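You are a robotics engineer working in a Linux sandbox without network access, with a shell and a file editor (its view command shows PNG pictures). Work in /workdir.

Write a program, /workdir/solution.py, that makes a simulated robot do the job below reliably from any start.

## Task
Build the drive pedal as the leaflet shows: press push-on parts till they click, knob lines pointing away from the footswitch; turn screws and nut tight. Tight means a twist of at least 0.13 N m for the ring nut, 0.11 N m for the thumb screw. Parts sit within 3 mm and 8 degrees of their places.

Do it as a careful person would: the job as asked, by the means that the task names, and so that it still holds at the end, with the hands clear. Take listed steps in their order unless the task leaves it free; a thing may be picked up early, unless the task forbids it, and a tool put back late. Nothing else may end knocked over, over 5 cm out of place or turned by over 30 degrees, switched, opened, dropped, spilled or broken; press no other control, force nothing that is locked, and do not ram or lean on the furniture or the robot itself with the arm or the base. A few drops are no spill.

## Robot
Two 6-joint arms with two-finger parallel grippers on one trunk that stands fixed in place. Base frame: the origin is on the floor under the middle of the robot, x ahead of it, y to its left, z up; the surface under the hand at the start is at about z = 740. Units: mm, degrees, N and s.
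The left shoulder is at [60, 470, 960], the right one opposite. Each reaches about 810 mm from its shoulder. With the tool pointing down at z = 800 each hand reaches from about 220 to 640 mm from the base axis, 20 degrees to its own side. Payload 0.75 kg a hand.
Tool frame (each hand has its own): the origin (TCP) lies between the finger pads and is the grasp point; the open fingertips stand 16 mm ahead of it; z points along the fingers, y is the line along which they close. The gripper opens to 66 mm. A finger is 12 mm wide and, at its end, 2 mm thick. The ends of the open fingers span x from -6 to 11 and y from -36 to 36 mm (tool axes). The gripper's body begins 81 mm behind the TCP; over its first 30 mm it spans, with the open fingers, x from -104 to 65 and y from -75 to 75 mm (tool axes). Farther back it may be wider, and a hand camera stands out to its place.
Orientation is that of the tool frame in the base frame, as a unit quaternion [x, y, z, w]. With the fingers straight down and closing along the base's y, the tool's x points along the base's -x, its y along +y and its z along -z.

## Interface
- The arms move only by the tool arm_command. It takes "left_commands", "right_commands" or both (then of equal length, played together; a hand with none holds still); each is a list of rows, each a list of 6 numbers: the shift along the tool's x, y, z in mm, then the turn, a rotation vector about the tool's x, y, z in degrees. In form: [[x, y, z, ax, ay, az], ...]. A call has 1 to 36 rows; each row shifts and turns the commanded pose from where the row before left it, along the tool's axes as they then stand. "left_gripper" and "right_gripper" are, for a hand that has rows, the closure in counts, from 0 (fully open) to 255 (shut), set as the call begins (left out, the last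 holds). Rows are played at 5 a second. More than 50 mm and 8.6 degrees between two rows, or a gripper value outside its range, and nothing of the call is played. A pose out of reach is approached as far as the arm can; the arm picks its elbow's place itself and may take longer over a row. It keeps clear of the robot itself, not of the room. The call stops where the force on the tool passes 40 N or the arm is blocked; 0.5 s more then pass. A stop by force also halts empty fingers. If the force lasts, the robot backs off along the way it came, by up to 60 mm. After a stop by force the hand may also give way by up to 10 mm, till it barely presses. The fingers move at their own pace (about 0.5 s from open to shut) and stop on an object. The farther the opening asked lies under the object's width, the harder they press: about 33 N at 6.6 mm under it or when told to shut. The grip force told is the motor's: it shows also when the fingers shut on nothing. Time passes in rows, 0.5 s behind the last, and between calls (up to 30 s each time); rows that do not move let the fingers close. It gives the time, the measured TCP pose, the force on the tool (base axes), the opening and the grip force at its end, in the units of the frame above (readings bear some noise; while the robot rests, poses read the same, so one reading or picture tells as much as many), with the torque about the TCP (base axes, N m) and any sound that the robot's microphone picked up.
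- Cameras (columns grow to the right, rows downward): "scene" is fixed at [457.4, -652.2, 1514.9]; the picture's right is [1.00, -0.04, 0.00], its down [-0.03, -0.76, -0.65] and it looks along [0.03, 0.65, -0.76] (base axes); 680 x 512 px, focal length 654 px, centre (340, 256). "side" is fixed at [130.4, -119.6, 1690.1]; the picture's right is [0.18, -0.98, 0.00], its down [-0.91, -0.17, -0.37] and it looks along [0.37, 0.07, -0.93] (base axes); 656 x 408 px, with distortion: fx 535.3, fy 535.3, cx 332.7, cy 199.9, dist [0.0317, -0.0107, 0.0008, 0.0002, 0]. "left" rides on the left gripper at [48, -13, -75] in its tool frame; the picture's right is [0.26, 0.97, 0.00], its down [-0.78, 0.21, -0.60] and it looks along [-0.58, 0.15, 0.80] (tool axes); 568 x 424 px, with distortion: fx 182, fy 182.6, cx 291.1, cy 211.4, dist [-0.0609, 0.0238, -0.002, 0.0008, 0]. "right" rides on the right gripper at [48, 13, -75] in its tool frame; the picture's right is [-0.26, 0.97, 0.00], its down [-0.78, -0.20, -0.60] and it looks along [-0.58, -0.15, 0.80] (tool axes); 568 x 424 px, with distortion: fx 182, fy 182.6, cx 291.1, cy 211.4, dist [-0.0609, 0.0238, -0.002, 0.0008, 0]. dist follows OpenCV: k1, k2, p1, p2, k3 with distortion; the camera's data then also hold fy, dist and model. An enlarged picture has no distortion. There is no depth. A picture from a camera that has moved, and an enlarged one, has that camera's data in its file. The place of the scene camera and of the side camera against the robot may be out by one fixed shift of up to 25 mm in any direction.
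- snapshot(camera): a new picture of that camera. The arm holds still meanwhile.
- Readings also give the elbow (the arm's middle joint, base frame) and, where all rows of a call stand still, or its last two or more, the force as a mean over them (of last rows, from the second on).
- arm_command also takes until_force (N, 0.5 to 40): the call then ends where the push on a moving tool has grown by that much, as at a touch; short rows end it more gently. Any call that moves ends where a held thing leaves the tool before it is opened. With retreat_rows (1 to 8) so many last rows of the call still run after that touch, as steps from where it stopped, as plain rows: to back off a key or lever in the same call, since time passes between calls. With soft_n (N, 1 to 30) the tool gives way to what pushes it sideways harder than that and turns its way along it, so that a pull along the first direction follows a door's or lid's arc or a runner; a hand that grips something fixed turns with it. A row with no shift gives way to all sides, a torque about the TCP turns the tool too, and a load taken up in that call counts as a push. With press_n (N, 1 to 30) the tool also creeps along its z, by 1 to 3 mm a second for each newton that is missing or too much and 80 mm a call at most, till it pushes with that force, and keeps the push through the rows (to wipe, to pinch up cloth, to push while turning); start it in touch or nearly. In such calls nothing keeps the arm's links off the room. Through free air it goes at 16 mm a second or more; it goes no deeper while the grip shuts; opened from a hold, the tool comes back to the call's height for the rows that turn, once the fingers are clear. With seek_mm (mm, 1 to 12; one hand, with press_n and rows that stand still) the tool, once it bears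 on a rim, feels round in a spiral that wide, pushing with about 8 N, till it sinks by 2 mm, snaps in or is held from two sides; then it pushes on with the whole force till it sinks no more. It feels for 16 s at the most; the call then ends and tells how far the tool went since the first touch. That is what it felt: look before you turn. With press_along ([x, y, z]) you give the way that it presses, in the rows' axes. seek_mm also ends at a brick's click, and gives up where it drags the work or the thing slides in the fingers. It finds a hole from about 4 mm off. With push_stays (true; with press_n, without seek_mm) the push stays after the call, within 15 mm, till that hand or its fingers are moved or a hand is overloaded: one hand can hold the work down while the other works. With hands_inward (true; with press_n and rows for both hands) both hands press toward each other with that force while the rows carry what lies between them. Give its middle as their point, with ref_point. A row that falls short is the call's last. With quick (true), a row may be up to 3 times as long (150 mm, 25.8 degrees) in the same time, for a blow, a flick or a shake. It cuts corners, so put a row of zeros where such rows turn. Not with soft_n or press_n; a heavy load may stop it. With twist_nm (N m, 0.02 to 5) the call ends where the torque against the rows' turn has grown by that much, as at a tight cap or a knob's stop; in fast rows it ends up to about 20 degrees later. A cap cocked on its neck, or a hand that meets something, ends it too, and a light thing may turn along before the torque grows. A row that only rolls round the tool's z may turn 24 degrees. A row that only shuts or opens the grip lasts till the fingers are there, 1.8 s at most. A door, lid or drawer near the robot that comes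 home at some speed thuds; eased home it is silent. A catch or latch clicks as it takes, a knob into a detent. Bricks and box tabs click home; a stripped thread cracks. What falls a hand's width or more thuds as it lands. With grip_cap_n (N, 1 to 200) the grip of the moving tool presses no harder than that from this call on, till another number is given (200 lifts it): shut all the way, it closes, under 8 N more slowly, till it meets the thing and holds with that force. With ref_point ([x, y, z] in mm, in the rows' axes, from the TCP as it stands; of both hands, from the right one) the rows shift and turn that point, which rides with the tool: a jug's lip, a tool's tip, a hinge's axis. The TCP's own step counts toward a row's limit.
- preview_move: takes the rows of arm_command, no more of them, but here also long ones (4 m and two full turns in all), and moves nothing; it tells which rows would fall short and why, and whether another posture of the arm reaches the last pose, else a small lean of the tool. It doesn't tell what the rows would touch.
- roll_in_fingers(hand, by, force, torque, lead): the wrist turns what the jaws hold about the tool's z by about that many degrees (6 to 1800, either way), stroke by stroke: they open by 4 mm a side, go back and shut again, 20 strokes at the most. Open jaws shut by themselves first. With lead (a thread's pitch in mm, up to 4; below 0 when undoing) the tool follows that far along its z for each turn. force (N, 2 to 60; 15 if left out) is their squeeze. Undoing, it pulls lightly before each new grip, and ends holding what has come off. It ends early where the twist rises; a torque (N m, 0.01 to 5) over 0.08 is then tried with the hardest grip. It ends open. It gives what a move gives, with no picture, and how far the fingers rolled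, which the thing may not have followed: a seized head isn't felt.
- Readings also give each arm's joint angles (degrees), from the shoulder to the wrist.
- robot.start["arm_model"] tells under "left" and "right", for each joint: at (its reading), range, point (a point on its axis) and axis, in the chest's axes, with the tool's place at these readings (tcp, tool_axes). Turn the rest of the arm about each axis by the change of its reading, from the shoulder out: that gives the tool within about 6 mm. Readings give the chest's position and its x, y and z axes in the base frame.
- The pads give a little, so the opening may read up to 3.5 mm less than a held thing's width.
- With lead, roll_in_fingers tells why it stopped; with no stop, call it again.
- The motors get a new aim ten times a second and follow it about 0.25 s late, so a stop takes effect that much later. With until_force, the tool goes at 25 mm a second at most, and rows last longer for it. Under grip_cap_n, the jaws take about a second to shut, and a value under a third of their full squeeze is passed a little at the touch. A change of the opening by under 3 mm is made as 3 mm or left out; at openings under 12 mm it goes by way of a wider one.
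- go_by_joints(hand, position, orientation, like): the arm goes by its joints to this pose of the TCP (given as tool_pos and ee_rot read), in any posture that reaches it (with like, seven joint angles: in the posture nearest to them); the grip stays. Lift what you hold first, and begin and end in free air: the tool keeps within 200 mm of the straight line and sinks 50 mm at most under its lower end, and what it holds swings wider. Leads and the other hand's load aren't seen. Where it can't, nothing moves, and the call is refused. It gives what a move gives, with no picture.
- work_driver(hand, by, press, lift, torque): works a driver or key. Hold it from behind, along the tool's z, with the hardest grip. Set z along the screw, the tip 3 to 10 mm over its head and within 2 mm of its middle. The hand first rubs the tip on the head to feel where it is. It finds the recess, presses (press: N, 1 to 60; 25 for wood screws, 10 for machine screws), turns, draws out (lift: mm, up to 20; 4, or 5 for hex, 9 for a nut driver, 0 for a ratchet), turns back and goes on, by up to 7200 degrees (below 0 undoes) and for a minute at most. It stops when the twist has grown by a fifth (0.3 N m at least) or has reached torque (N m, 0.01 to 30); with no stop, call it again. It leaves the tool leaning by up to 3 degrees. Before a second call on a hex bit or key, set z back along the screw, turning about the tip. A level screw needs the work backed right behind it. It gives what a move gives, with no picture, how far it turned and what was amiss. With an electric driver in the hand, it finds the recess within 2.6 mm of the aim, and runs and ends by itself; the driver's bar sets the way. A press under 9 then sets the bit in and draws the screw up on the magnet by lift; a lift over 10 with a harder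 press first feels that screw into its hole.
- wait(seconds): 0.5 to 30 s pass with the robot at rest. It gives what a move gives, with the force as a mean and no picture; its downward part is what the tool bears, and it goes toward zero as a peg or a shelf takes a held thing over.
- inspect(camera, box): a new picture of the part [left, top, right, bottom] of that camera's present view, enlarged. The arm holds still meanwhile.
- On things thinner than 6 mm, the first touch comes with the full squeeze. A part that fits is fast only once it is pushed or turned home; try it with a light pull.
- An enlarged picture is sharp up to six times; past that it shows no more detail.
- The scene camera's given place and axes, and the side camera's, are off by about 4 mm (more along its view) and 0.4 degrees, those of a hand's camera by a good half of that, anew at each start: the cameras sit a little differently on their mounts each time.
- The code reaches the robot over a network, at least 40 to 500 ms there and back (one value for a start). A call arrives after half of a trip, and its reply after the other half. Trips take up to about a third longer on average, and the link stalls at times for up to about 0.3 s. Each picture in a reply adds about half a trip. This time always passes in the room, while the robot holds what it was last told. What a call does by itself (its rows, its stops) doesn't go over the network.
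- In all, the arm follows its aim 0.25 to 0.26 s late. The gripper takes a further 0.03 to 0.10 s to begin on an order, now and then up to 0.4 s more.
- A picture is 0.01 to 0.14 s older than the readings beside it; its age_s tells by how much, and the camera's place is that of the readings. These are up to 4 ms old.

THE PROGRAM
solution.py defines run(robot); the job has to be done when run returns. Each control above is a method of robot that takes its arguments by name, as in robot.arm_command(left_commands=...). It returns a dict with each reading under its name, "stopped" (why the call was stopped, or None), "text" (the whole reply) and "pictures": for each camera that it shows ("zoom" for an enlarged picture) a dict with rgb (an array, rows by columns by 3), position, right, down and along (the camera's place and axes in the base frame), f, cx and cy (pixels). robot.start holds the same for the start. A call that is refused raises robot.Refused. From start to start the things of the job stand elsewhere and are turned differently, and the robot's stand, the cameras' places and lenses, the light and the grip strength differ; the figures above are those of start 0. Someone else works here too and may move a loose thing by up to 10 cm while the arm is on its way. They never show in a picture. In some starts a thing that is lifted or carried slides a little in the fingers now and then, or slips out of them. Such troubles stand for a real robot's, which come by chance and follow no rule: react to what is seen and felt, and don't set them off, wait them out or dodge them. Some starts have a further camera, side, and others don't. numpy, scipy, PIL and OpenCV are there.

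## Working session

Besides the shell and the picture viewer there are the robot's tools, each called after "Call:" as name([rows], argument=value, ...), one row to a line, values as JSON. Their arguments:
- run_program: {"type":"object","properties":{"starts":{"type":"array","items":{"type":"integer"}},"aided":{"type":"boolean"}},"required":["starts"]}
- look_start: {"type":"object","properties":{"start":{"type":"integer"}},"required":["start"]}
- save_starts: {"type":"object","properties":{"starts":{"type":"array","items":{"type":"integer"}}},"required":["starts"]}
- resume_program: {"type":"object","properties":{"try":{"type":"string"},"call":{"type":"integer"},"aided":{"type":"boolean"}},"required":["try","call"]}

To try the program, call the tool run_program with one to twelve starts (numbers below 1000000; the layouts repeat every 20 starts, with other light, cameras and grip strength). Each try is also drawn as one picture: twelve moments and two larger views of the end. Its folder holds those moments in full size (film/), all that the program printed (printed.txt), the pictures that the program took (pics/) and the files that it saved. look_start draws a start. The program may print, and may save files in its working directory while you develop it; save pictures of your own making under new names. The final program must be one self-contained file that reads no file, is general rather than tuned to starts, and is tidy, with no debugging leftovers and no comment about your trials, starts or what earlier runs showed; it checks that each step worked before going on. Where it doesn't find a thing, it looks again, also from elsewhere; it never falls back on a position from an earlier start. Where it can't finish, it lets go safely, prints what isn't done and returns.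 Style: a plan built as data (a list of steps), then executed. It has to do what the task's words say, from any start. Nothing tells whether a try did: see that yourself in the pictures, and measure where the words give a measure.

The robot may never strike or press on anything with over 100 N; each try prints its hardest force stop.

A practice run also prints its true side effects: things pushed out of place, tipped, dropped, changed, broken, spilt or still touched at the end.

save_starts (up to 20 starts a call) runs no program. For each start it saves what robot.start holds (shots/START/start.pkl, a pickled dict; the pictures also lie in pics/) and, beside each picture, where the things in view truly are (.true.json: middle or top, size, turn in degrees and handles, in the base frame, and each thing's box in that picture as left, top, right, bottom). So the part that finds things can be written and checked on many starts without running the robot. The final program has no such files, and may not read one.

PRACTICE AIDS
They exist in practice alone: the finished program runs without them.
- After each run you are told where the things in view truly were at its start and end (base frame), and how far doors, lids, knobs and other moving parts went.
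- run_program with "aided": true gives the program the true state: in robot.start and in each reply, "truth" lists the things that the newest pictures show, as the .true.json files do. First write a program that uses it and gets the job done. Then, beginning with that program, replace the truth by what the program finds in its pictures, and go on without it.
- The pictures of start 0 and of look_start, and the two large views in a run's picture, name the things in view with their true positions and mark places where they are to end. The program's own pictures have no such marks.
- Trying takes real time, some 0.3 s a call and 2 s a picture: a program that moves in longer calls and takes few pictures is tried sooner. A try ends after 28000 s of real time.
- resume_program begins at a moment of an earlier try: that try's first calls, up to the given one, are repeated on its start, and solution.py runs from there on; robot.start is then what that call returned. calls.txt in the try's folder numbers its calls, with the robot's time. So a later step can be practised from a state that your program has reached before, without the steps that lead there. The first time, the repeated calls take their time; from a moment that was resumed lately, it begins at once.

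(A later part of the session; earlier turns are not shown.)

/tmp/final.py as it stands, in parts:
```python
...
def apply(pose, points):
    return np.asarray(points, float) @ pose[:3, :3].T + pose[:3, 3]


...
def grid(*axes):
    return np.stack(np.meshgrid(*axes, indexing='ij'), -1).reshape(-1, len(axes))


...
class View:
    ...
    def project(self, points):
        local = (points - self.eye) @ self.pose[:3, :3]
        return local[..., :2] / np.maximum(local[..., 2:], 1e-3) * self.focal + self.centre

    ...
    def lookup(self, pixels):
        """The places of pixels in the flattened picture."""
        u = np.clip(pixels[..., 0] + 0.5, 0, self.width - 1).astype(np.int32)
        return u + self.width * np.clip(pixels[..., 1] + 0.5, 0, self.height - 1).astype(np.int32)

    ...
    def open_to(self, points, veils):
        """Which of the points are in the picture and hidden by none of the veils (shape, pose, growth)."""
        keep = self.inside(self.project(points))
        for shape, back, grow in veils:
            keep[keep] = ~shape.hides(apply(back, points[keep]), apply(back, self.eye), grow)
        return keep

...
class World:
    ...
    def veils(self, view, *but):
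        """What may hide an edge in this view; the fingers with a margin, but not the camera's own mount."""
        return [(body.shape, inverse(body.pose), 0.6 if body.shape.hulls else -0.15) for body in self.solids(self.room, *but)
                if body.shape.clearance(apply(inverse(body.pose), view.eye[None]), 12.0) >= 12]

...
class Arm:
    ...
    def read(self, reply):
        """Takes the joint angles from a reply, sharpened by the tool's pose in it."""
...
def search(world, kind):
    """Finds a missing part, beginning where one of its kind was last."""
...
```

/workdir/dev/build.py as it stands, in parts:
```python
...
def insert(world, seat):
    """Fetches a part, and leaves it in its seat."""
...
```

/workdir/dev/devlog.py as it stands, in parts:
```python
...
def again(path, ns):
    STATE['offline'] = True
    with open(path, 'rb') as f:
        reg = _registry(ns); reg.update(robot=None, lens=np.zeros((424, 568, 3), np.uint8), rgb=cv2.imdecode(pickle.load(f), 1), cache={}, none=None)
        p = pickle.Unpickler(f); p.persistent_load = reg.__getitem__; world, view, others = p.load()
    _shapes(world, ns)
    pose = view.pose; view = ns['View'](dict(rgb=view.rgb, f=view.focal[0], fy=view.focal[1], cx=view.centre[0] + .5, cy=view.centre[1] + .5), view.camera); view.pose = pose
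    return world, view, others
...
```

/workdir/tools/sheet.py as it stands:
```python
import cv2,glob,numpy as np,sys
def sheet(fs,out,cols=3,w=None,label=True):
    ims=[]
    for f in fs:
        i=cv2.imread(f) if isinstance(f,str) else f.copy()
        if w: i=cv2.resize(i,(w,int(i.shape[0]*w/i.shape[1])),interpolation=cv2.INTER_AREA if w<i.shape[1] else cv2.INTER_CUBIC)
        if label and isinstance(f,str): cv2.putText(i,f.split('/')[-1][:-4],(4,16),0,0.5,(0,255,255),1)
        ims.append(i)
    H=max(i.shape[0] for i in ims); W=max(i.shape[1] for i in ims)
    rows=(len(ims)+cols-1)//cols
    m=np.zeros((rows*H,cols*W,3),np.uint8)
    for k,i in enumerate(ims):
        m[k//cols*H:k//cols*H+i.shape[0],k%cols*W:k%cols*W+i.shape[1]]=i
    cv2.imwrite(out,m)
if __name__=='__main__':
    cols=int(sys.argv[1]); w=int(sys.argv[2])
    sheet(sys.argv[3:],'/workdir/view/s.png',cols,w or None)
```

```bash
cd /workdir; n=$(grep -n "STEP 20" runs/052_start126/log.txt | head -1 | cut -d: -f1); sed -n "$n,\$p" runs/052_start126/log.txt | grep -E "push|sits|amiss|down|TROUBLE|take|heard|sink|STEP" | head -90 | cut -c1-170
```

```text
[c1569 t3512 r5125 u274] STEP 20 fit the knob at (47, -14.5) on the board
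[c1573 t3524 r5133 u274] take knob right cost 0.00 z [ 0. -0. -1.] [ 0.   -0.01 -1.  ] [ 0. -0.  7.] [ 412.61 -397.61  758.5 ]
[c1611 t3599 r5206 u277] sink 3 -1.75 [-0.06  0.13 -1.75  0.1  -0.08 -0.02] F [-6 -5  2] model [-18 -13  10]
[c1612 t3599 r5208 u277] amiss -0.39
[c1613 t3601 r5214 u277] sink 3 0.18 [ 0.1  -0.13  0.18 -0.11  0.04  0.02] F [-1  0  4] model [-5 -3 12]
[c1614 t3603 r5218 u277] push 4 [ 0.19 -0.15 -0.01 -0.1   0.03 -0.06] F [-1 -2  9] model [-3 -2 13]
[c1615 t3605 r5223 u277] push 7 [ 0.17 -0.12 -0.12  0.05 -0.07 -0.02] F [-6 -4  9] model [-10  -7  15]
[c1616 t3607 r5228 u277] push 10 [ 0.28 -0.13 -0.35  0.19 -0.29 -0.09] F [10  7 15] model [-20 -15  16]
[c1617 t3608 r5233 u277] push 13 [ 0.05 -0.18 -0.13  0.23 -0.18 -0.07] F [-3 -3  9] model [-17 -12  18]
[c1618 t3610 r5238 u277] push 16 [-0.04  0.   -0.22  0.24 -0.18 -0.18] F [10  7 17] model [-19 -14  22]
[c1619 t3612 r5244 u277] push 19 [ 0.03  0.01 -0.44  0.19 -0.26 -0.08] F [12  7 22] model [-23 -17  26]
[c1620 t3614 r5250 u277] push 22 [-0.11 -0.09 -0.44  0.19 -0.21 -0.21] F [ 7  5 23] model [-27 -19  30]
[c1621 t3616 r5256 u277] push 25 [-0.12 -0.08 -0.62  0.23 -0.17 -0.06] F [ 4  2 26] model [-29 -21  34]
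[c1622 t3618 r5263 u277] push 28 [-0.21 -0.26 -0.82  0.21 -0.14 -0.06] F [12  8 30] model [-33 -23  39]
[c1623 t3620 r5270 u277] push 31 [-0.44 -0.33 -1.31  0.27 -0.05 -0.16] F [ 4  3 30] model [-36 -26  43]
[c1624 t3622 r5276 u277] push 34 [-0.42 -0.44 -1.89  0.29 -0.03  0.01] F [ 4  1 31] model [-40 -29  47]
[c1625 t3624 r5283 u277] push 37 [-0.2  -0.49 -4.21  0.22 -0.03 -0.24] F [ 0  0 30] model [-38 -28  49]
[c1626 t3627 r5290 u277] down (1.1718571004216928e-13, 0.0, 0.18133724760689354)
[c1629 t3631 r5296 u278] sits knob 0.89 -0.30 0.36 True
[c1629 t3631 r5296 u278] STEP 21 fit the knob at (47, 14.5) on the board
[c1633 t3642 r5305 u278] take knob right cost 0.13 z [ 0.  0. -1.] [-0.   -0.01 -1.  ] [0. 0. 7.] [ 398.5  -218.86  757.61]
[c1703 t3771 r5439 u283] sink 3 -0.88 [ 0.27 -0.23 -0.88  0.02 -0.04 -0.02] F [-2 -3  2] model [-18 -14  11]
[c1704 t3771 r5440 u283] amiss -0.44
[c1705 t3773 r5446 u283] sink 3 0.46 [-0.16  0.11  0.46 -0.04  0.07  0.01] F [1 0 6] model [-10  -8  12]
[c1706 t3775 r5450 u283] push 4 [ 0.28  0.32  0.15  0.03 -0.04  0.  ] F [ 8  7 11] model [-9 -7 13]
[c1707 t3777 r5454 u283] push 7 [ 0.12  0.24  0.16  0.17 -0.08  0.01] F [ 0  0 11] model [-18 -15  14]
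[c1708 t3778 r5458 u283] push 10 [-0.02  0.17  0.08  0.15 -0.03 -0.07] F [ 5  4 13] model [-14 -11  16]
[c1709 t3780 r5463 u283] push 13 [-0.2   0.09  0.27  0.14  0.    0.  ] F [-3 -4 10] model [-12  -9  18]
[c1710 t3782 r5468 u283] push 16 [-0.09  0.09 -0.02  0.21 -0.09 -0.  ] F [ 4  3 16] model [-21 -17  22]
[c1711 t3784 r5473 u283] push 19 [-0.1  -0.12 -0.03  0.2  -0.09 -0.01] F [ 3  2 18] model [-27 -21  26]
[c1712 t3786 r5478 u283] push 22 [-0.17 -0.2  -0.26  0.23 -0.12 -0.02] F [ 3  3 21] model [-35 -27  30]
[c1713 t3788 r5484 u283] push 25 [-0.19 -0.33 -0.36  0.28 -0.04 -0.09] F [ 1  1 24] model [-38 -30  34]
[c1714 t3790 r5489 u283] push 28 [-0.29 -0.32 -0.45  0.26 -0.03 -0.15] F [10  8 28] model [-42 -33  38]
[c1716 t3793 r5497 u283] down (2.042395360580566, -5.670915470545879e-06, 0.880755890596951)
[c1719 t3798 r5502 u283] sits knob 1.17 0.11 0.48 False
[c1726 t3815 r5514 u284] push 4 [-0.41 -0.6   2.47 -0.1   0.04  0.01] F [1 1 9] model [-15 -12  13]
[c1727 t3817 r5517 u284] push 7 [-1.2  -0.37  2.1  -0.02  0.19 -0.05] F [ 5  4 12] model [-14 -11  16]
[c1728 t3818 r5521 u284] push 10 [-1.15 -0.45  1.87  0.03  0.05 -0.03] F [ 8  6 16] model [-18 -14  18]
[c1729 t3820 r5525 u284] push 13 [-1.03 -1.24  1.59 -0.07  0.09 -0.05] F [ 1  0 12] model [-16 -13  19]
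[c1730 t3822 r5529 u284] push 16 [-1.03 -1.24  1.49 -0.07  0.09 -0.05] F [ 2  2 16] model [-18 -15  24]
[c1731 t3824 r5533 u284] push 19 [-1.1  -1.31  1.4  -0.1   0.13 -0.05] F [ 6  4 21] model [-20 -16  28]
[c1732 t3826 r5538 u284] push 22 [-1.04 -1.4   1.21 -0.07  0.13 -0.01] F [12  9 26] model [-23 -19  33]
[c1733 t3828 r5544 u284] push 25 [-1.18 -1.49  1.12 -0.05  0.2  -0.04] F [ 9  6 27] model [-26 -21  37]
[c1734 t3830 r5549 u284] push 28 [-1.36 -1.57  1.21 -0.06  0.22 -0.04] F [ 8  6 30] model [-30 -24  42]
[c1735 t3832 r5555 u284] push 31 [-1.35 -1.77  1.02 -0.08  0.24  0.04] F [14  9 35] model [-32 -26  46]
[c1739 t3837 r5566 u284] sits knob 0.45 1.36 1.22 False
[c1739 t3837 r5566 u284] TROUBLE the knob is not home
[c1746 t3856 r5579 u285] sits knob 0.58 1.53 0.45 False
[c1754 t3879 r5597 u286] push 4 [-0.15 -0.21  1.57 -0.06 -0.05  0.03] F [-3 -2 10] model [-17 -14  11]
[c1755 t3881 r5601 u286] push 7 [-0.56 -0.61  1.66 -0.07 -0.04  0.02] F [-8 -6  8] model [-23 -19  14]
[c1756 t3883 r5605 u286] push 10 [-0.21 -0.32  1.35 -0.   -0.15  0.03] F [ 8  5 17] model [-21 -17  15]
[c1757 t3885 r5609 u286] push 13 [-0.21 -0.29  1.33  0.05 -0.18  0.02] F [ 9  7 17] model [-20 -16  17]
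[c1758 t3887 r5613 u286] push 16 [-0.85 -0.62  1.45 -0.03 -0.08  0.03] F [-2 -2 15] model [-27 -22  21]
[c1759 t3889 r5617 u286] push 19 [-0.76 -0.72  1.26 -0.04 -0.08  0.03] F [-2 -3 20] model [-30 -24  25]
[c1760 t3891 r5622 u286] push 22 [-0.24 -1.12  0.15 -0.01 -0.09 -0.06] F [10  7 26] model [-33 -26  29]
[c1763 t3895 r5629 u287] sits knob 0.65 0.18 0.43 True
[c1763 t3895 r5629 u287] STEP 22 put the mat back
```

```bash
cd /workdir; python3 tools/clicks.py '051_*' 2>&1 | sed 's/tran:[0-9]*\/[0-9]* //g' ; python3 tools/clicks.py '049_*' 2>&1 | sed 's/tran:[0-9]*\/[0-9]* //g'; ls runs | cut -d_ -f1 | uniq -c; cat tools/clicks.py
```

```text
Traceback (most recent call last):
  File "/workdir/tools/clicks.py", line 4, in <module>
    for l in open(d+'/log.txt'):
             ~~~~^^^^^^^^^^^^^^
FileNotFoundError: [Errno 2] No such file or directory: '/workdir/runs/051_start104/log.txt'
Traceback (most recent call last):
  File "/workdir/tools/clicks.py", line 4, in <module>
    for l in open(d+'/log.txt'):
             ~~~~^^^^^^^^^^^^^^
FileNotFoundError: [Errno 2] No such file or directory: '/workdir/runs/049_start100/log.txt'
      1 002
      1 003
      1 004
      1 005
      4 006
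      1 007
      1 008
      1 009
      3 010
      2 011
      2 012
      1 013
      3 014
      1 015
      1 016
      1 017
      1 018
     10 019
      2 020
      2 021
      1 022
      1 023
      1 024
      1 025
      1 026
      1 027
      1 028
      1 029
      1 030
      1 031
      1 032
      3 033
      4 034
      3 035
      3 036
      6 037
      1 038
      1 039
      1 040
     10 041
     12 042
      1 043
      3 044
     12 045
     12 047
      4 048
     12 049
      1 050
     12 051
     12 052
import re, sys, glob
for d in sorted(sum((glob.glob('/workdir/runs/'+p) for p in sys.argv[1:]), [])):
    out=[]; cur=None; snap=False; last=None; top=False; seq=[]
    for l in open(d+'/log.txt'):
        m=re.search(r'STEP \d+ fit the (\w+)',l)
        if m: cur=m.group(1)[:4]; top=False
        if 'snap' in l and ' ! ' in l: snap=True
        m=re.search(r'\] (push|sink|enter) (\S+) .*F \[\s*(\S+)\s+(\S+)\s+(\S+)\]',l)
        if m:
            last=(m.group(2) if m.group(1)=='push' else '0', m.group(5))
            if snap: out.append(f"{cur}{'^' if top else ':'}{last[0]}/{last[1]}"); snap=False; last=None
        elif last and re.search(r'\] (down|sits|TROUBLE)',l):
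            if last[0]!='0': out.append(f"{cur}{'^' if top else ':'}NO{last[0]}/{last[1]}")
            last=None
        if '] down' in l: top=True
        if '] take' in l: top=False
    print(d[-8:], ' '.join(out))
```

```bash
cd /workdir; grep -v "^\[.*\] v" runs/052_start125/log.txt | head -30 | cut -c1-150; grep "\] v" runs/052_start125/log.txt | sed -n 8,40p | cut -c1-150; ls runs/052_start125 | head; ls runs/052_start125/pics | wc -l; cat dev/devlog.py | sed -n 1,94p
```

```text
[c0 t0 r0 u1] STEP 0 find the parts
[c90 t193 r206 u26] TROUBLE the battery is not to be seen
[c170 t369 r426 u49] TROUBLE the battery is not to be seen
[c252 t547 r606 u72] TROUBLE the battery is not to be seen
[c330 t717 r758 u94] TROUBLE the battery is not to be seen
[c411 t895 r933 u117] TROUBLE the battery is not to be seen
[c492 t1072 r1084 u140] TROUBLE the battery is not to be seen
[c570 t1241 r1217 u162] TROUBLE the battery is not to be seen
[c651 t1416 r1357 u181] TROUBLE the battery is not to be seen
[c651 t1416 r1357 u181] GAVE UP 0 the battery is not to be seen
[c25 t57 r47 u4] v8 l mat:0.61/0.8 plate:0.69/0.7 shell:0.88/0.8 chi 7
[c27 t61 r50 u4] v9 l mat:0.65/1.5 plate:0.73/1.4 shell:0.83/1.4 chi 21
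[c29 t65 r55 u6] v10 l mat:0.87/0.8 shell:0.91/1.0 board:0.70/1.0 chi 16
[c31 t70 r59 u6] v11 l mat:0.63/2.1 plate:0.70/2.2 shell:0.84/1.8 board:0.74/1.4 chi 29
[c33 t74 r64 u6] v12 l mat:0.87/0.5 shell:0.88/0.2 board:0.71/0.4 chi 3
[c36 t80 r71 u8] v13 l mat:0.73/0.5 plate:0.69/1.7 shell:0.89/0.6 board:0.70/0.6 chi 8
[c38 t86 r76 u10] v14 l mat:0.54/0.5 chi 2
[c40 t89 r79 u10] v15 l mat:0.62/0.5 shell:0.97/0.5 board:0.72/0.5 chi 4
[c42 t94 r87 u12] v16 l mat:0.54/0.1 chi 0
[c44 t98 r91 u13] v17 l mat:0.56/0.5 board:0.62/0.6 chi 4
[c46 t104 r101 u15] v18 l mat:0.59/0.5 shell:0.89/0.6 board:0.79/0.8 chi 6
[c48 t107 r104 u15] v19 l mat:0.66/0.1 chi 0
[c50 t112 r108 u16] v20 l mat:0.71/0.3 plate:0.67/0.8 shell:0.89/0.4 chi 7
[c52 t115 r110 u16] v21 l mat:0.78/0.5 chi 2
[c54 t120 r116 u16] v22 l mat:0.86/0.3 plate:0.81/0.3 shell:0.85/0.3 board:0.71/0.5 chi 10
[c56 t126 r126 u18] v23 l mat:0.66/0.3 chi 1
[c59 t133 r133 u19] v24 l mat:0.61/1.4 plate:0.68/1.6 shell:0.84/1.5 board:0.69/1.1 chi 25
[c61 t136 r136 u19] v25 l mat:0.62/0.8 shell:0.81/0.7 board:0.55/0.4 chi 10
[c63 t139 r138 u19] v26 l mat:0.67/0.9 shell:0.86/0.4 board:0.71/0.9 chi 13
[c65 t143 r142 u20] v27 l mat:0.64/0.3 chi 1
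[c67 t147 r148 u20] v28 l mat:0.72/0.3 board:0.67/0.9 chi 3
[c69 t153 r163 u23] v29 l mat:0.66/0.2 chi 1
[c71 t157 r166 u23] v30 l mat:0.62/0.1 chi 0
[c73 t161 r174 u24] v31 l mat:0.58/0.2 chi 0
[c75 t165 r177 u24] v32 l mat:0.56/0.2 chi 1
[c77 t169 r184 u25] v33 l mat:0.59/0.4 shell:0.81/0.8 chi 3
[c79 t173 r187 u25] v34 l mat:0.64/0.3 chi 1
[c82 t178 r192 u25] v35 l mat:0.68/0.2 plate:0.99/0.2 chi 1
[c84 t182 r195 u25] v36 l mat:0.74/0.7 chi 2
[c86 t185 r198 u25] v37 l mat:0.78/0.3 plate:0.68/0.2 shell:0.86/0.3 chi 4
[c88 t189 r202 u26] v38 l mat:0.67/0.4 plate:0.74/0.2 shell:0.79/0.1 chi 5
[c90 t193 r206 u26] v39 l mat:0.72/0.7 plate:0.76/0.4 shell:0.84/0.3 board:0.72/0.9 chi 15
[c103 t218 r230 u27] v40 r mat mat:0.83/0.7 plate:0.72/1.4 chi 1
calls.txt
film
film.png
k0007.pkl
k0008.pkl
k0010.pkl
k0011.pkl
log.txt
pics
printed.txt
576
"""Development only: annotated pictures, a log file, and saved states for resume_program."""
import os, pickle, sys, time, cv2, numpy as np
np.set_printoptions(suppress=True, precision=2, linewidth=200, legacy='1.25')
STATE = dict(calls=0, n=0, clock=0.0, t0=time.time())
def say(*a):
    with open('log.txt', 'a') as f:
        print(f"[c{STATE['calls']} t{STATE['clock']:.0f} r{time.time()-STATE['t0']:.0f} u{time.process_time():.0f}]", *[f'{x:.2f}' if isinstance(x, float) else x for x in a], file=f)
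def note(world, view, text=''):
    im = np.ascontiguousarray(view.rgb[..., ::-1])
    for b in world.solids():
        if len(b.shape.points):
            for u in view.project(view.outline(b.shape, b.pose, world.veils(view, b), 1500)[0]):
                cv2.circle(im, (int(round(u[0])), int(round(u[1]))), 0, (0, 255, 255), -1)
    STATE['n'] += 1
    cv2.putText(im, f"{STATE['n']} {text}"[:70], (4, 16), 0, .45, (0, 255, 255), 1)
    cv2.imwrite(f"v{STATE['n']:04d}.jpg", im, [1, 88])
    say(f"v{STATE['n']}", view.camera.name[0], text)
class Counted:
    def __init__(self, robot): self.robot = robot; self.start = robot.start; self.Refused = robot.Refused
    def __getattr__(self, name):
        f = getattr(self.robot, name)
        def call(**kw):
            STATE['calls'] += 1
            if time.time() - STATE['t0'] > STATE.get('limit', 1e9): raise SystemExit('dev time limit')
            r = f(**kw)
            STATE['clock'] = r.get('clock', STATE['clock'])
            if r.get('truth'): STATE['truth'] = r['truth']
            if r.get('stopped') or r.get('heard'): say('  !', name, r.get('stopped'), r.get('heard'))
            new = {k for k in r if 'times' not in k and 'allow a turn' not in k and 'mean force' not in k} - STATE.setdefault('keys', set())
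            if new and STATE['keys']: say('  new keys', {k: str(r[k])[:80] for k in new})
            STATE['keys'] |= new; STATE['reply'] = r
            if 'right_wrist_force' in r: STATE['moved'] = r
            return r
        return call
def _registry(ns):
    reg = {'kind:' + k: v for k, v in ns['KINDS'].items()}
    reg.update({'shape:' + k: v.shape for k, v in ns['KINDS'].items()})
    return reg
def save(world, name, ns):
    reg = {id(v): k for k, v in _registry(ns).items()}; reg[id(world.arms[0].robot)] = 'robot'
    with open(f'{name}.state', 'wb') as f:
        p = pickle.Pickler(f); p.persistent_id = lambda o: reg.get(id(o)); p.dump((world, dict(calls=STATE['calls'], clock=STATE['clock'])))
    say('SAVED', name, 'call', STATE['calls'])
def load(path, robot, ns):
    reg = _registry(ns); reg['robot'] = robot
    with open(path, 'rb') as f:
        p = pickle.Unpickler(f); p.persistent_load = reg.__getitem__; world, st = p.load()
    STATE.update(st, t0=time.time()); world.clicked = False
    _shapes(world, ns)
    return world
def force(arm):
    """The force reading, and the one that the model expects."""
    import arm as A
    p, ax, T = A.chain(arm.shoulder, arm.q)
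    J = A.jacobian(p, ax, (T @ A.inverse(A.TIP))[:3, 3]); J[:3] /= A.DEG
    wr = np.linalg.solve(J.T, A.STIFFNESS * (arm.aim - arm.aim_for(arm.q)))
    r = STATE['moved']
    return f"F {np.round(r[arm.side + '_wrist_force']).astype(int)} model {np.round(-wr[:3]).astype(int)}"

def keep(world, view, others):
    """Saves the world and a view just before a fit, to be replayed offline by again()."""
    if STATE.get('offline'): return
    import find
    reg = {id(v): k for k, v in _registry(vars(find)).items()}; reg[id(world.arms[0].robot)] = 'robot'
    reg.update({id(a.lens['rgb']): 'lens' for a in world.arms}); reg[id(view.rgb)] = 'rgb'; reg[id(view.cache)] = 'cache'
    for b in world.bodies:
        if b.shape is not None and id(b.shape) not in reg: reg[id(b.shape)] = 'none'
    with open(f"k{STATE['n'] + 1:04d}.pkl", 'wb') as f:
        pickle.dump(cv2.imencode('.png', view.rgb)[1], f)
        p = pickle.Pickler(f); p.persistent_id = lambda o: reg.get(id(o)); p.dump((world, view, others))
def again(path, ns):
    STATE['offline'] = True
    with open(path, 'rb') as f:
        reg = _registry(ns); reg.update(robot=None, lens=np.zeros((424, 568, 3), np.uint8), rgb=cv2.imdecode(pickle.load(f), 1), cache={}, none=None)
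        p = pickle.Unpickler(f); p.persistent_load = reg.__getitem__; world, view, others = p.load()
    _shapes(world, ns)
    pose = view.pose; view = ns['View'](dict(rgb=view.rgb, f=view.focal[0], fy=view.focal[1], cx=view.centre[0] + .5, cy=view.centre[1] + .5), view.camera); view.pose = pose
    return world, view, others
_SHAPES = {}
def _shapes(world, ns):
    def get(name, *a): return _SHAPES.get((name, a)) or _SHAPES.setdefault((name, a), ns[name + '_shape'](*a))
    world.mat.shape, world.plate.shape, world.leaflet.shape, world.room.shape = get('mat'), get('plate'), get('leaflet'), get('room')
    for a in world.arms:
        a.hand.shape = get('palm')
        for f, k in zip(a.fingers, (-1, 1)): f.shape = get('finger', k)
def trouble():
    STATE['troubles'] = STATE.get('troubles', 0) + 1
    if STATE['troubles'] >= STATE.get('patience', 99): raise SystemExit('dev: too many troubles')

def trace(arm):
    r = STATE.get('moved')
    if r is None: return
    with open('trace.txt', 'a') as f:
        print(STATE['calls'], arm.side[0], 'p', arm.pose[:3, 3].round(1), 'aim-q', (arm.aim - arm.q).round(2), 'gap', arm.gap, 'F', np.round(r[arm.side + '_wrist_force']).astype(int), 'tw %.2f' % arm.twist, 'q', arm.q.round(1), file=f)
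```

```bash
cd /workdir; python3 tools/sheet.py 3 500 runs/052_start125/v0013.jpg runs/052_start125/v0014.jpg runs/052_start125/v0016.jpg runs/052_start125/v0017.jpg runs/052_start125/v0019.jpg runs/052_start125/v0021.jpg; cat dev/motion.py
```

```text
from arm import *  # DEV


# ---------------------------------------------------------------- moving among the things

CRUISE = 840.0
SIGHT = unit((-0.17, 0, 1))
STANCES = np.array([rz(way) @ ry(180 - lean) @ rz(roll + way) for lean in (0, 15, 30, 45, 60)
                    for way in range(0, 360, 30 if lean else 360) for roll in range(0, 360, 30)])


@functools.cache
def finger_skin():
    points = []
    for depth in np.r_[np.arange(0, 24, 1.5), np.arange(24, 97, 4)]:
        corners = finger_corners(min(depth, 68), 1) + 0.02 * depth * np.array([(-1, 0, 0), (1, 0, 0), (1, 1, 0), (-1, 1, 0)])
        corners[:, 2] = -depth
        for a, b in zip(corners, np.roll(corners, 1, 0)):
            points += list(np.linspace(a, b, int(norm(b - a) / (1.5 + depth / 15)) + 1, endpoint=False))
    return np.array(points)


@functools.cache
def skin_of(shape, spacing, grow=0.0):
    return shape.skin(spacing, grow)


def hand_skin(arm, gap, loaded=True):
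    """Points on the fingers, the palm and what the hand holds, in the hand's frame."""
    finger = finger_skin() + EY * gap / 2
    points = [finger, finger * (1, -1, 1), skin_of(arm.hand.shape, 11, 4)]
    if loaded and arm.held:
        points.append(apply(arm.held.local, skin_of(arm.held.shape, 3)))
    return np.vstack(points)


def clearance(world, points, but=(), limit=8.0):
    """How far these points keep from all that is known to stand about."""
    low, high = points.min(0), points.max(0)
    bodies = world.standing(*but)
    middles = np.array([body.middle for body in bodies])
    for body, gap in zip(bodies, np.linalg.norm(np.maximum(np.maximum(low - middles, middles - high), 0), axis=1)):
        if gap < body.shape.reach + limit and limit > -1:
            limit = body.shape.clearance(apply(inverse(body.pose), points), limit)
    return limit


def hidden_share(arm, hand, point, size, but):
    """How much of the surroundings of a point the things hide from the camera of a hand at this pose."""
    marks = point + size * np.array([(0, 0, 0), (1, 0, 0), (-1, 0, 0), (0, 1, 0), (0, -1, 0)])
    eye, hidden = apply(hand, arm.camera.local[:3, 3]), np.zeros(len(marks), bool)
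    for body in arm.world.standing(arm.world.room, *but):
        if norm(body.middle - point) < body.shape.reach + norm(eye - point):
            back = inverse(body.pose)
            hidden |= body.shape.hides(apply(back, marks), apply(back, eye))
    return hidden.mean()


def hand_clearance(arm, pose, gap, but=(), loaded=True, limit=8.0):
    return clearance(arm.world, apply(pose, hand_skin(arm, gap, loaded)), but, limit)


def sweep(start, end):
    return [start + (end - start) * share for share in eased(np.abs((end - start) * PACE).max(), 8.0)]


def hoisted(arm, q, skin, inward=0.0):
    """The posture with the hand raised as far as it must be to pass over the things."""
    pose = arm.pose_at(q)
    lack = max(CRUISE - apply(pose, skin)[:, 2].min(), 0)
    for back in np.arange(inward, inward + 60, 3) if lack or inward else ():
        raised = arm.postures(shifted(pose, lack * EZ + back * unit((arm.shoulder - pose[:3, 3]) * (1, 1, 0))))
        if raised[2] > LOWEST[2] - 6:
            return np.clip(q + wrap(raised - q), LOWEST - 4, HIGHEST + 4)
    return q


def ways_to(arm, goal, gap):
    """Ways to the goal as three legs of postures: direct, then over the things, then also nearer to the shoulder."""
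    end, skin = arm.postures(goal), hand_skin(arm, gap)
    yield [], sweep(arm.q, end), []
    for inward in (0, 50, 110):
        with contextlib.suppress(Trouble):
            up, over = hoisted(arm, arm.q, skin), hoisted(arm, end, skin)
            stops = [up, hoisted(arm, up, skin, inward), hoisted(arm, over, skin, inward), over]
            across = [hoisted(arm, q, skin) for a, b in zip(stops, stops[1:]) for q in sweep(a, b)]
            yield arm.straight(arm.pose_at(up), 25), across, arm.straight(goal, 18, arm.pose_at(over))


def travel(arm, goal, opening=None):
    """Takes the hand to the goal by the first way that is free."""
    if not leeway(arm.postures(goal)) > -4:
        raise Trouble('a place is out of reach')
    if arm.astray:
        arm.regain()
    arm.refresh(2500)
    gap, best = max(arm.gap, opening or 0), (-np.inf, None)
    for up, across, down in ways_to(arm, goal, gap):
        stops = np.array([*([arm.q] + up)[-1:], *across])
        probes = np.vstack([stops[-1], *np.linspace(stops[:-1], stops[1:], 3, endpoint=False)])
        room = min(hand_clearance(arm, arm.pose_at(q), gap, limit=12) for q in probes)
        if room > best[0] + 1:
            best = room, up + across + down
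        if room >= 11:
            break
    if best[0] < 1:
        raise Trouble('there is no free way')
    arm.follow(best[1] or [arm.q], opening)


def rest_pose(arm):
    return frame(arm.shoulder * (1, 0.93, 0) + (270, 0, 900), ry(180))


def retire(arm):
    if norm(arm.pose[:3, 3] - rest_pose(arm)[:3, 3]) > 25:
        travel(arm, rest_pose(arm))


def effort(arm, q):
    """How unwelcome postures are: far from the present one, near a limit or near full stretch."""
    return (np.abs((q - arm.q) * PACE).max(-1) / 100 + np.maximum(10 - leeway(q), 0) / 5
            + np.maximum(45 - q[..., 2], 0) / 15)


def viewpoint(arm, point, distance, way=-EZ, unlike=(), but=(), size=6.0):
    """A hand pose whose camera sees the point freely, about along the given way and not along the unlike ones."""
    rays, choices = STANCES @ SIGHT, []
    for stretch in (1, 1.25, 1.6):
        poses = np.tile(np.eye(4), (len(STANCES), 1, 1))
        poses[:, :3, :3] = STANCES
        poses[:, :3, 3] = point - stretch * distance * rays - STANCES @ arm.camera.local[:3, 3]
        q = arm.postures(poses)
        cost = effort(arm, q) + np.arccos((rays @ unit(way)).clip(-1, 1)) / DEG / 15 + 5 * (stretch - 1)
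        for other in unlike:
            cost += np.maximum(35 - np.arccos((rays @ unit(other)).clip(-1, 1)) / DEG, 0) / 4
        choices += [(cost[k], poses[k]) for k in np.flatnonzero((leeway(q) > 2) & (poses[:, 2, 3] > MAT_TOP + 38))]
    best = (np.inf, None)
    for cost, pose in sorted(choices, key=lambda choice: choice[0])[:150]:
        if cost < best[0] and hand_clearance(arm, pose, arm.gap, limit=17) >= 16:
            best = min(best, (cost + 6 * hidden_share(arm, pose, point, size, but), pose), key=lambda choice: choice[0])
    return best


def behold(arms, point, distance, radius, **wishes):
    """Brings the handiest camera to the point and takes a picture."""
    choices = [(*viewpoint(arm, point, distance, **wishes), arm) for arm in arms]
    _, pose, arm = min(choices, key=lambda choice: choice[0] + (norm(choice[2].pose[:3, 3] - rest_pose(choice[2])[:3, 3]) < 25))
    if pose is None:
        raise Trouble('a place cannot be looked at')
    make_room(arm)
    travel(arm, pose)
    return arm.look(point, radius)


def make_room(arm):
    for other in arm.world.arms:
        if other is not arm:
            retire(other)
```

View /workdir/view/s.png

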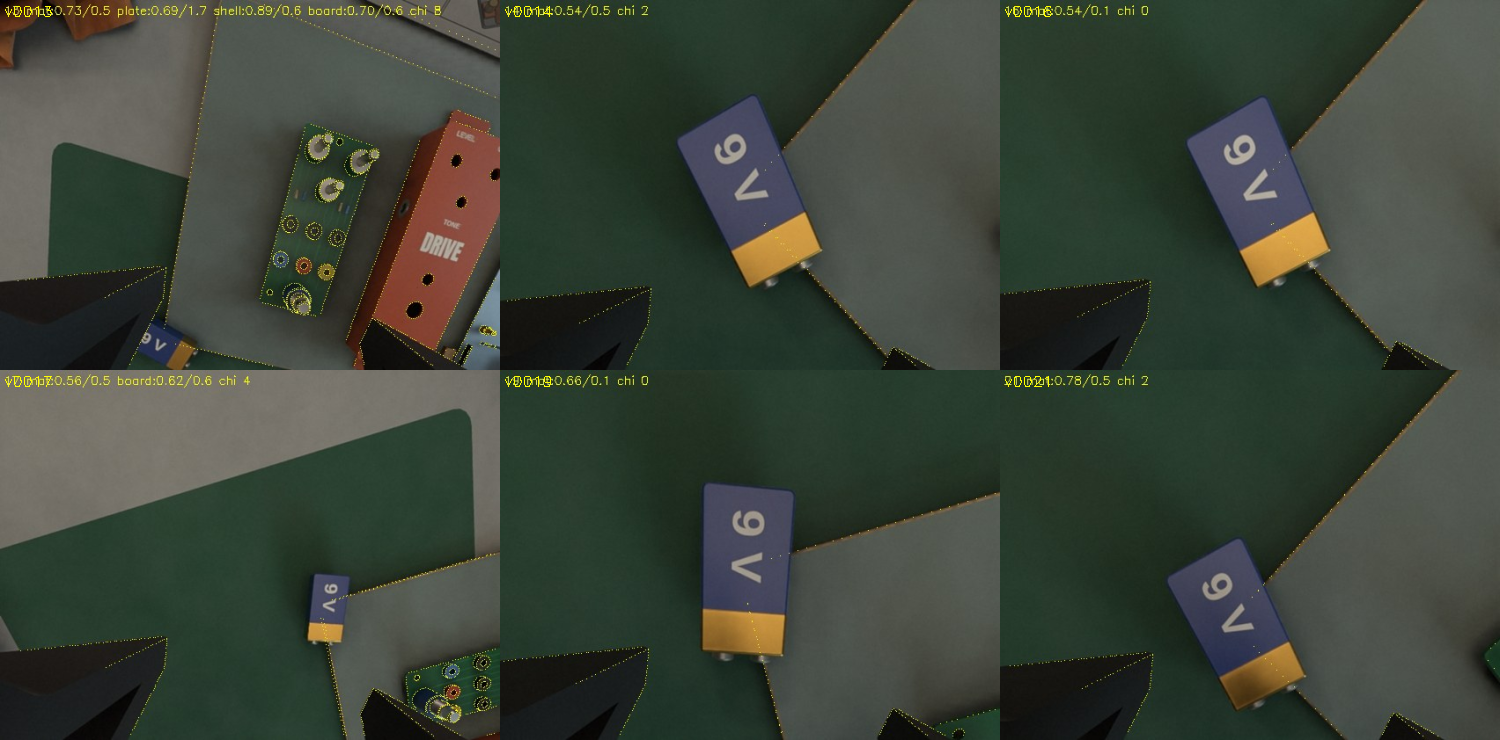

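```bash
cd /workdir; cat > /tmp/band.py <<'EOF'
import sys, glob, re, collections; sys.path.insert(0,'/workdir/dev')
import build as M, devlog, numpy as np, cv2
M.say=M.note=lambda *a:None
for d in sorted(glob.glob('/workdir/runs/052_*')):
    log={int(m.group(1)):m.group(2) for m in re.finditer(r'\] v(\d+) . (.*)',open(d+'/log.txt').read())}
    out=[]
    for f in sorted(glob.glob(d+'/k*.pkl')):
        m=re.search(r'battery:([\d.]+)/([\d.]+)',log.get(int(f[-8:-4]),''))
        if not m or float(m.group(1))<.5: continue
        w,v,(p,)=devlog.again(f,vars(M))
        if p.name!='battery': continue
        w.fit(v,[p])
        res=[]
        for ys in ((-19,-16,-13),(15,18,21)):
            pts=M.apply(p.pose, M.grid(range(-9,10,3),ys,[17.1]))
            pts=pts[v.open_to(pts,w.veils(v,p))]
            if len(pts)<6: break
            rgb=v.rgb.reshape(-1,3)[v.lookup(v.project(pts))]+4.
            res+=[np.median(np.log(rgb[:,0]/rgb[:,1])),np.median(np.log(rgb[:,2]/rgb[:,1])),np.median(rgb.mean(1))/v.brightness]
        if len(res)==6: out.append(res)
    out=np.array(out)
    if len(out): print(d[-3:],len(out),'min',out.min(0).round(2),'max',out.max(0).round(2))
EOF
python3 /tmp/band.py; python3 tools/sheet.py 5 300 $(for i in $(seq 0 19); do ls shots/$i/pics/*scene.png 2>/dev/null | head -1; done); ls shots
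```

```text
108 18 min [ 0.08 -0.98  0.54 -0.5   0.43  0.75] max [ 0.35 -0.58  1.53 -0.14  0.68  1.2 ]
113 18 min [ 0.08 -0.89  0.51 -0.54  0.25  0.69] max [ 0.27 -0.58  1.38 -0.05  0.68  1.2 ]
117 48 min [ 0.06 -0.99  0.45 -0.49  0.03  0.45] max [ 0.37 -0.55  2.47  0.06  0.64  1.96]
119 17 min [ 0.08 -0.92  0.58 -0.43  0.37  0.59] max [ 0.35 -0.47  2.25 -0.03  0.67  1.39]
120 17 min [ 0.09 -0.9   0.66 -0.55  0.05  0.71] max [ 0.3  -0.63  3.31  0.05  0.64  2.06]
121 19 min [ 0.   -0.92  0.88 -0.61  0.13  0.77] max [ 0.35 -0.55  3.24  0.03  0.68  1.85]
122 13 min [ 0.04 -0.79  0.85 -0.47  0.39  0.77] max [ 0.35 -0.44  2.76 -0.28  0.68  1.38]
123 23 min [-0.21 -1.07  0.45 -0.6   0.45  0.43] max [ 0.37 -0.64  1.48 -0.19  0.71  1.24]
124 23 min [-0.04 -0.93  0.61 -0.5   0.2   0.87] max [ 0.29 -0.5   2.5  -0.03  0.66  1.93]
126 19 min [ 0.07 -1.02  0.52 -0.55  0.33  0.61] max [ 0.32 -0.66  2.02 -0.06  0.69  1.36]
127 28 min [ 0.02 -0.93  0.86 -0.48  0.33  0.8 ] max [ 0.34 -0.47  2.37 -0.08  0.59  1.18]
0
1
10
11
12
13
14
15
16
17
18
19
2
3
4
5
6
7
8
9
```

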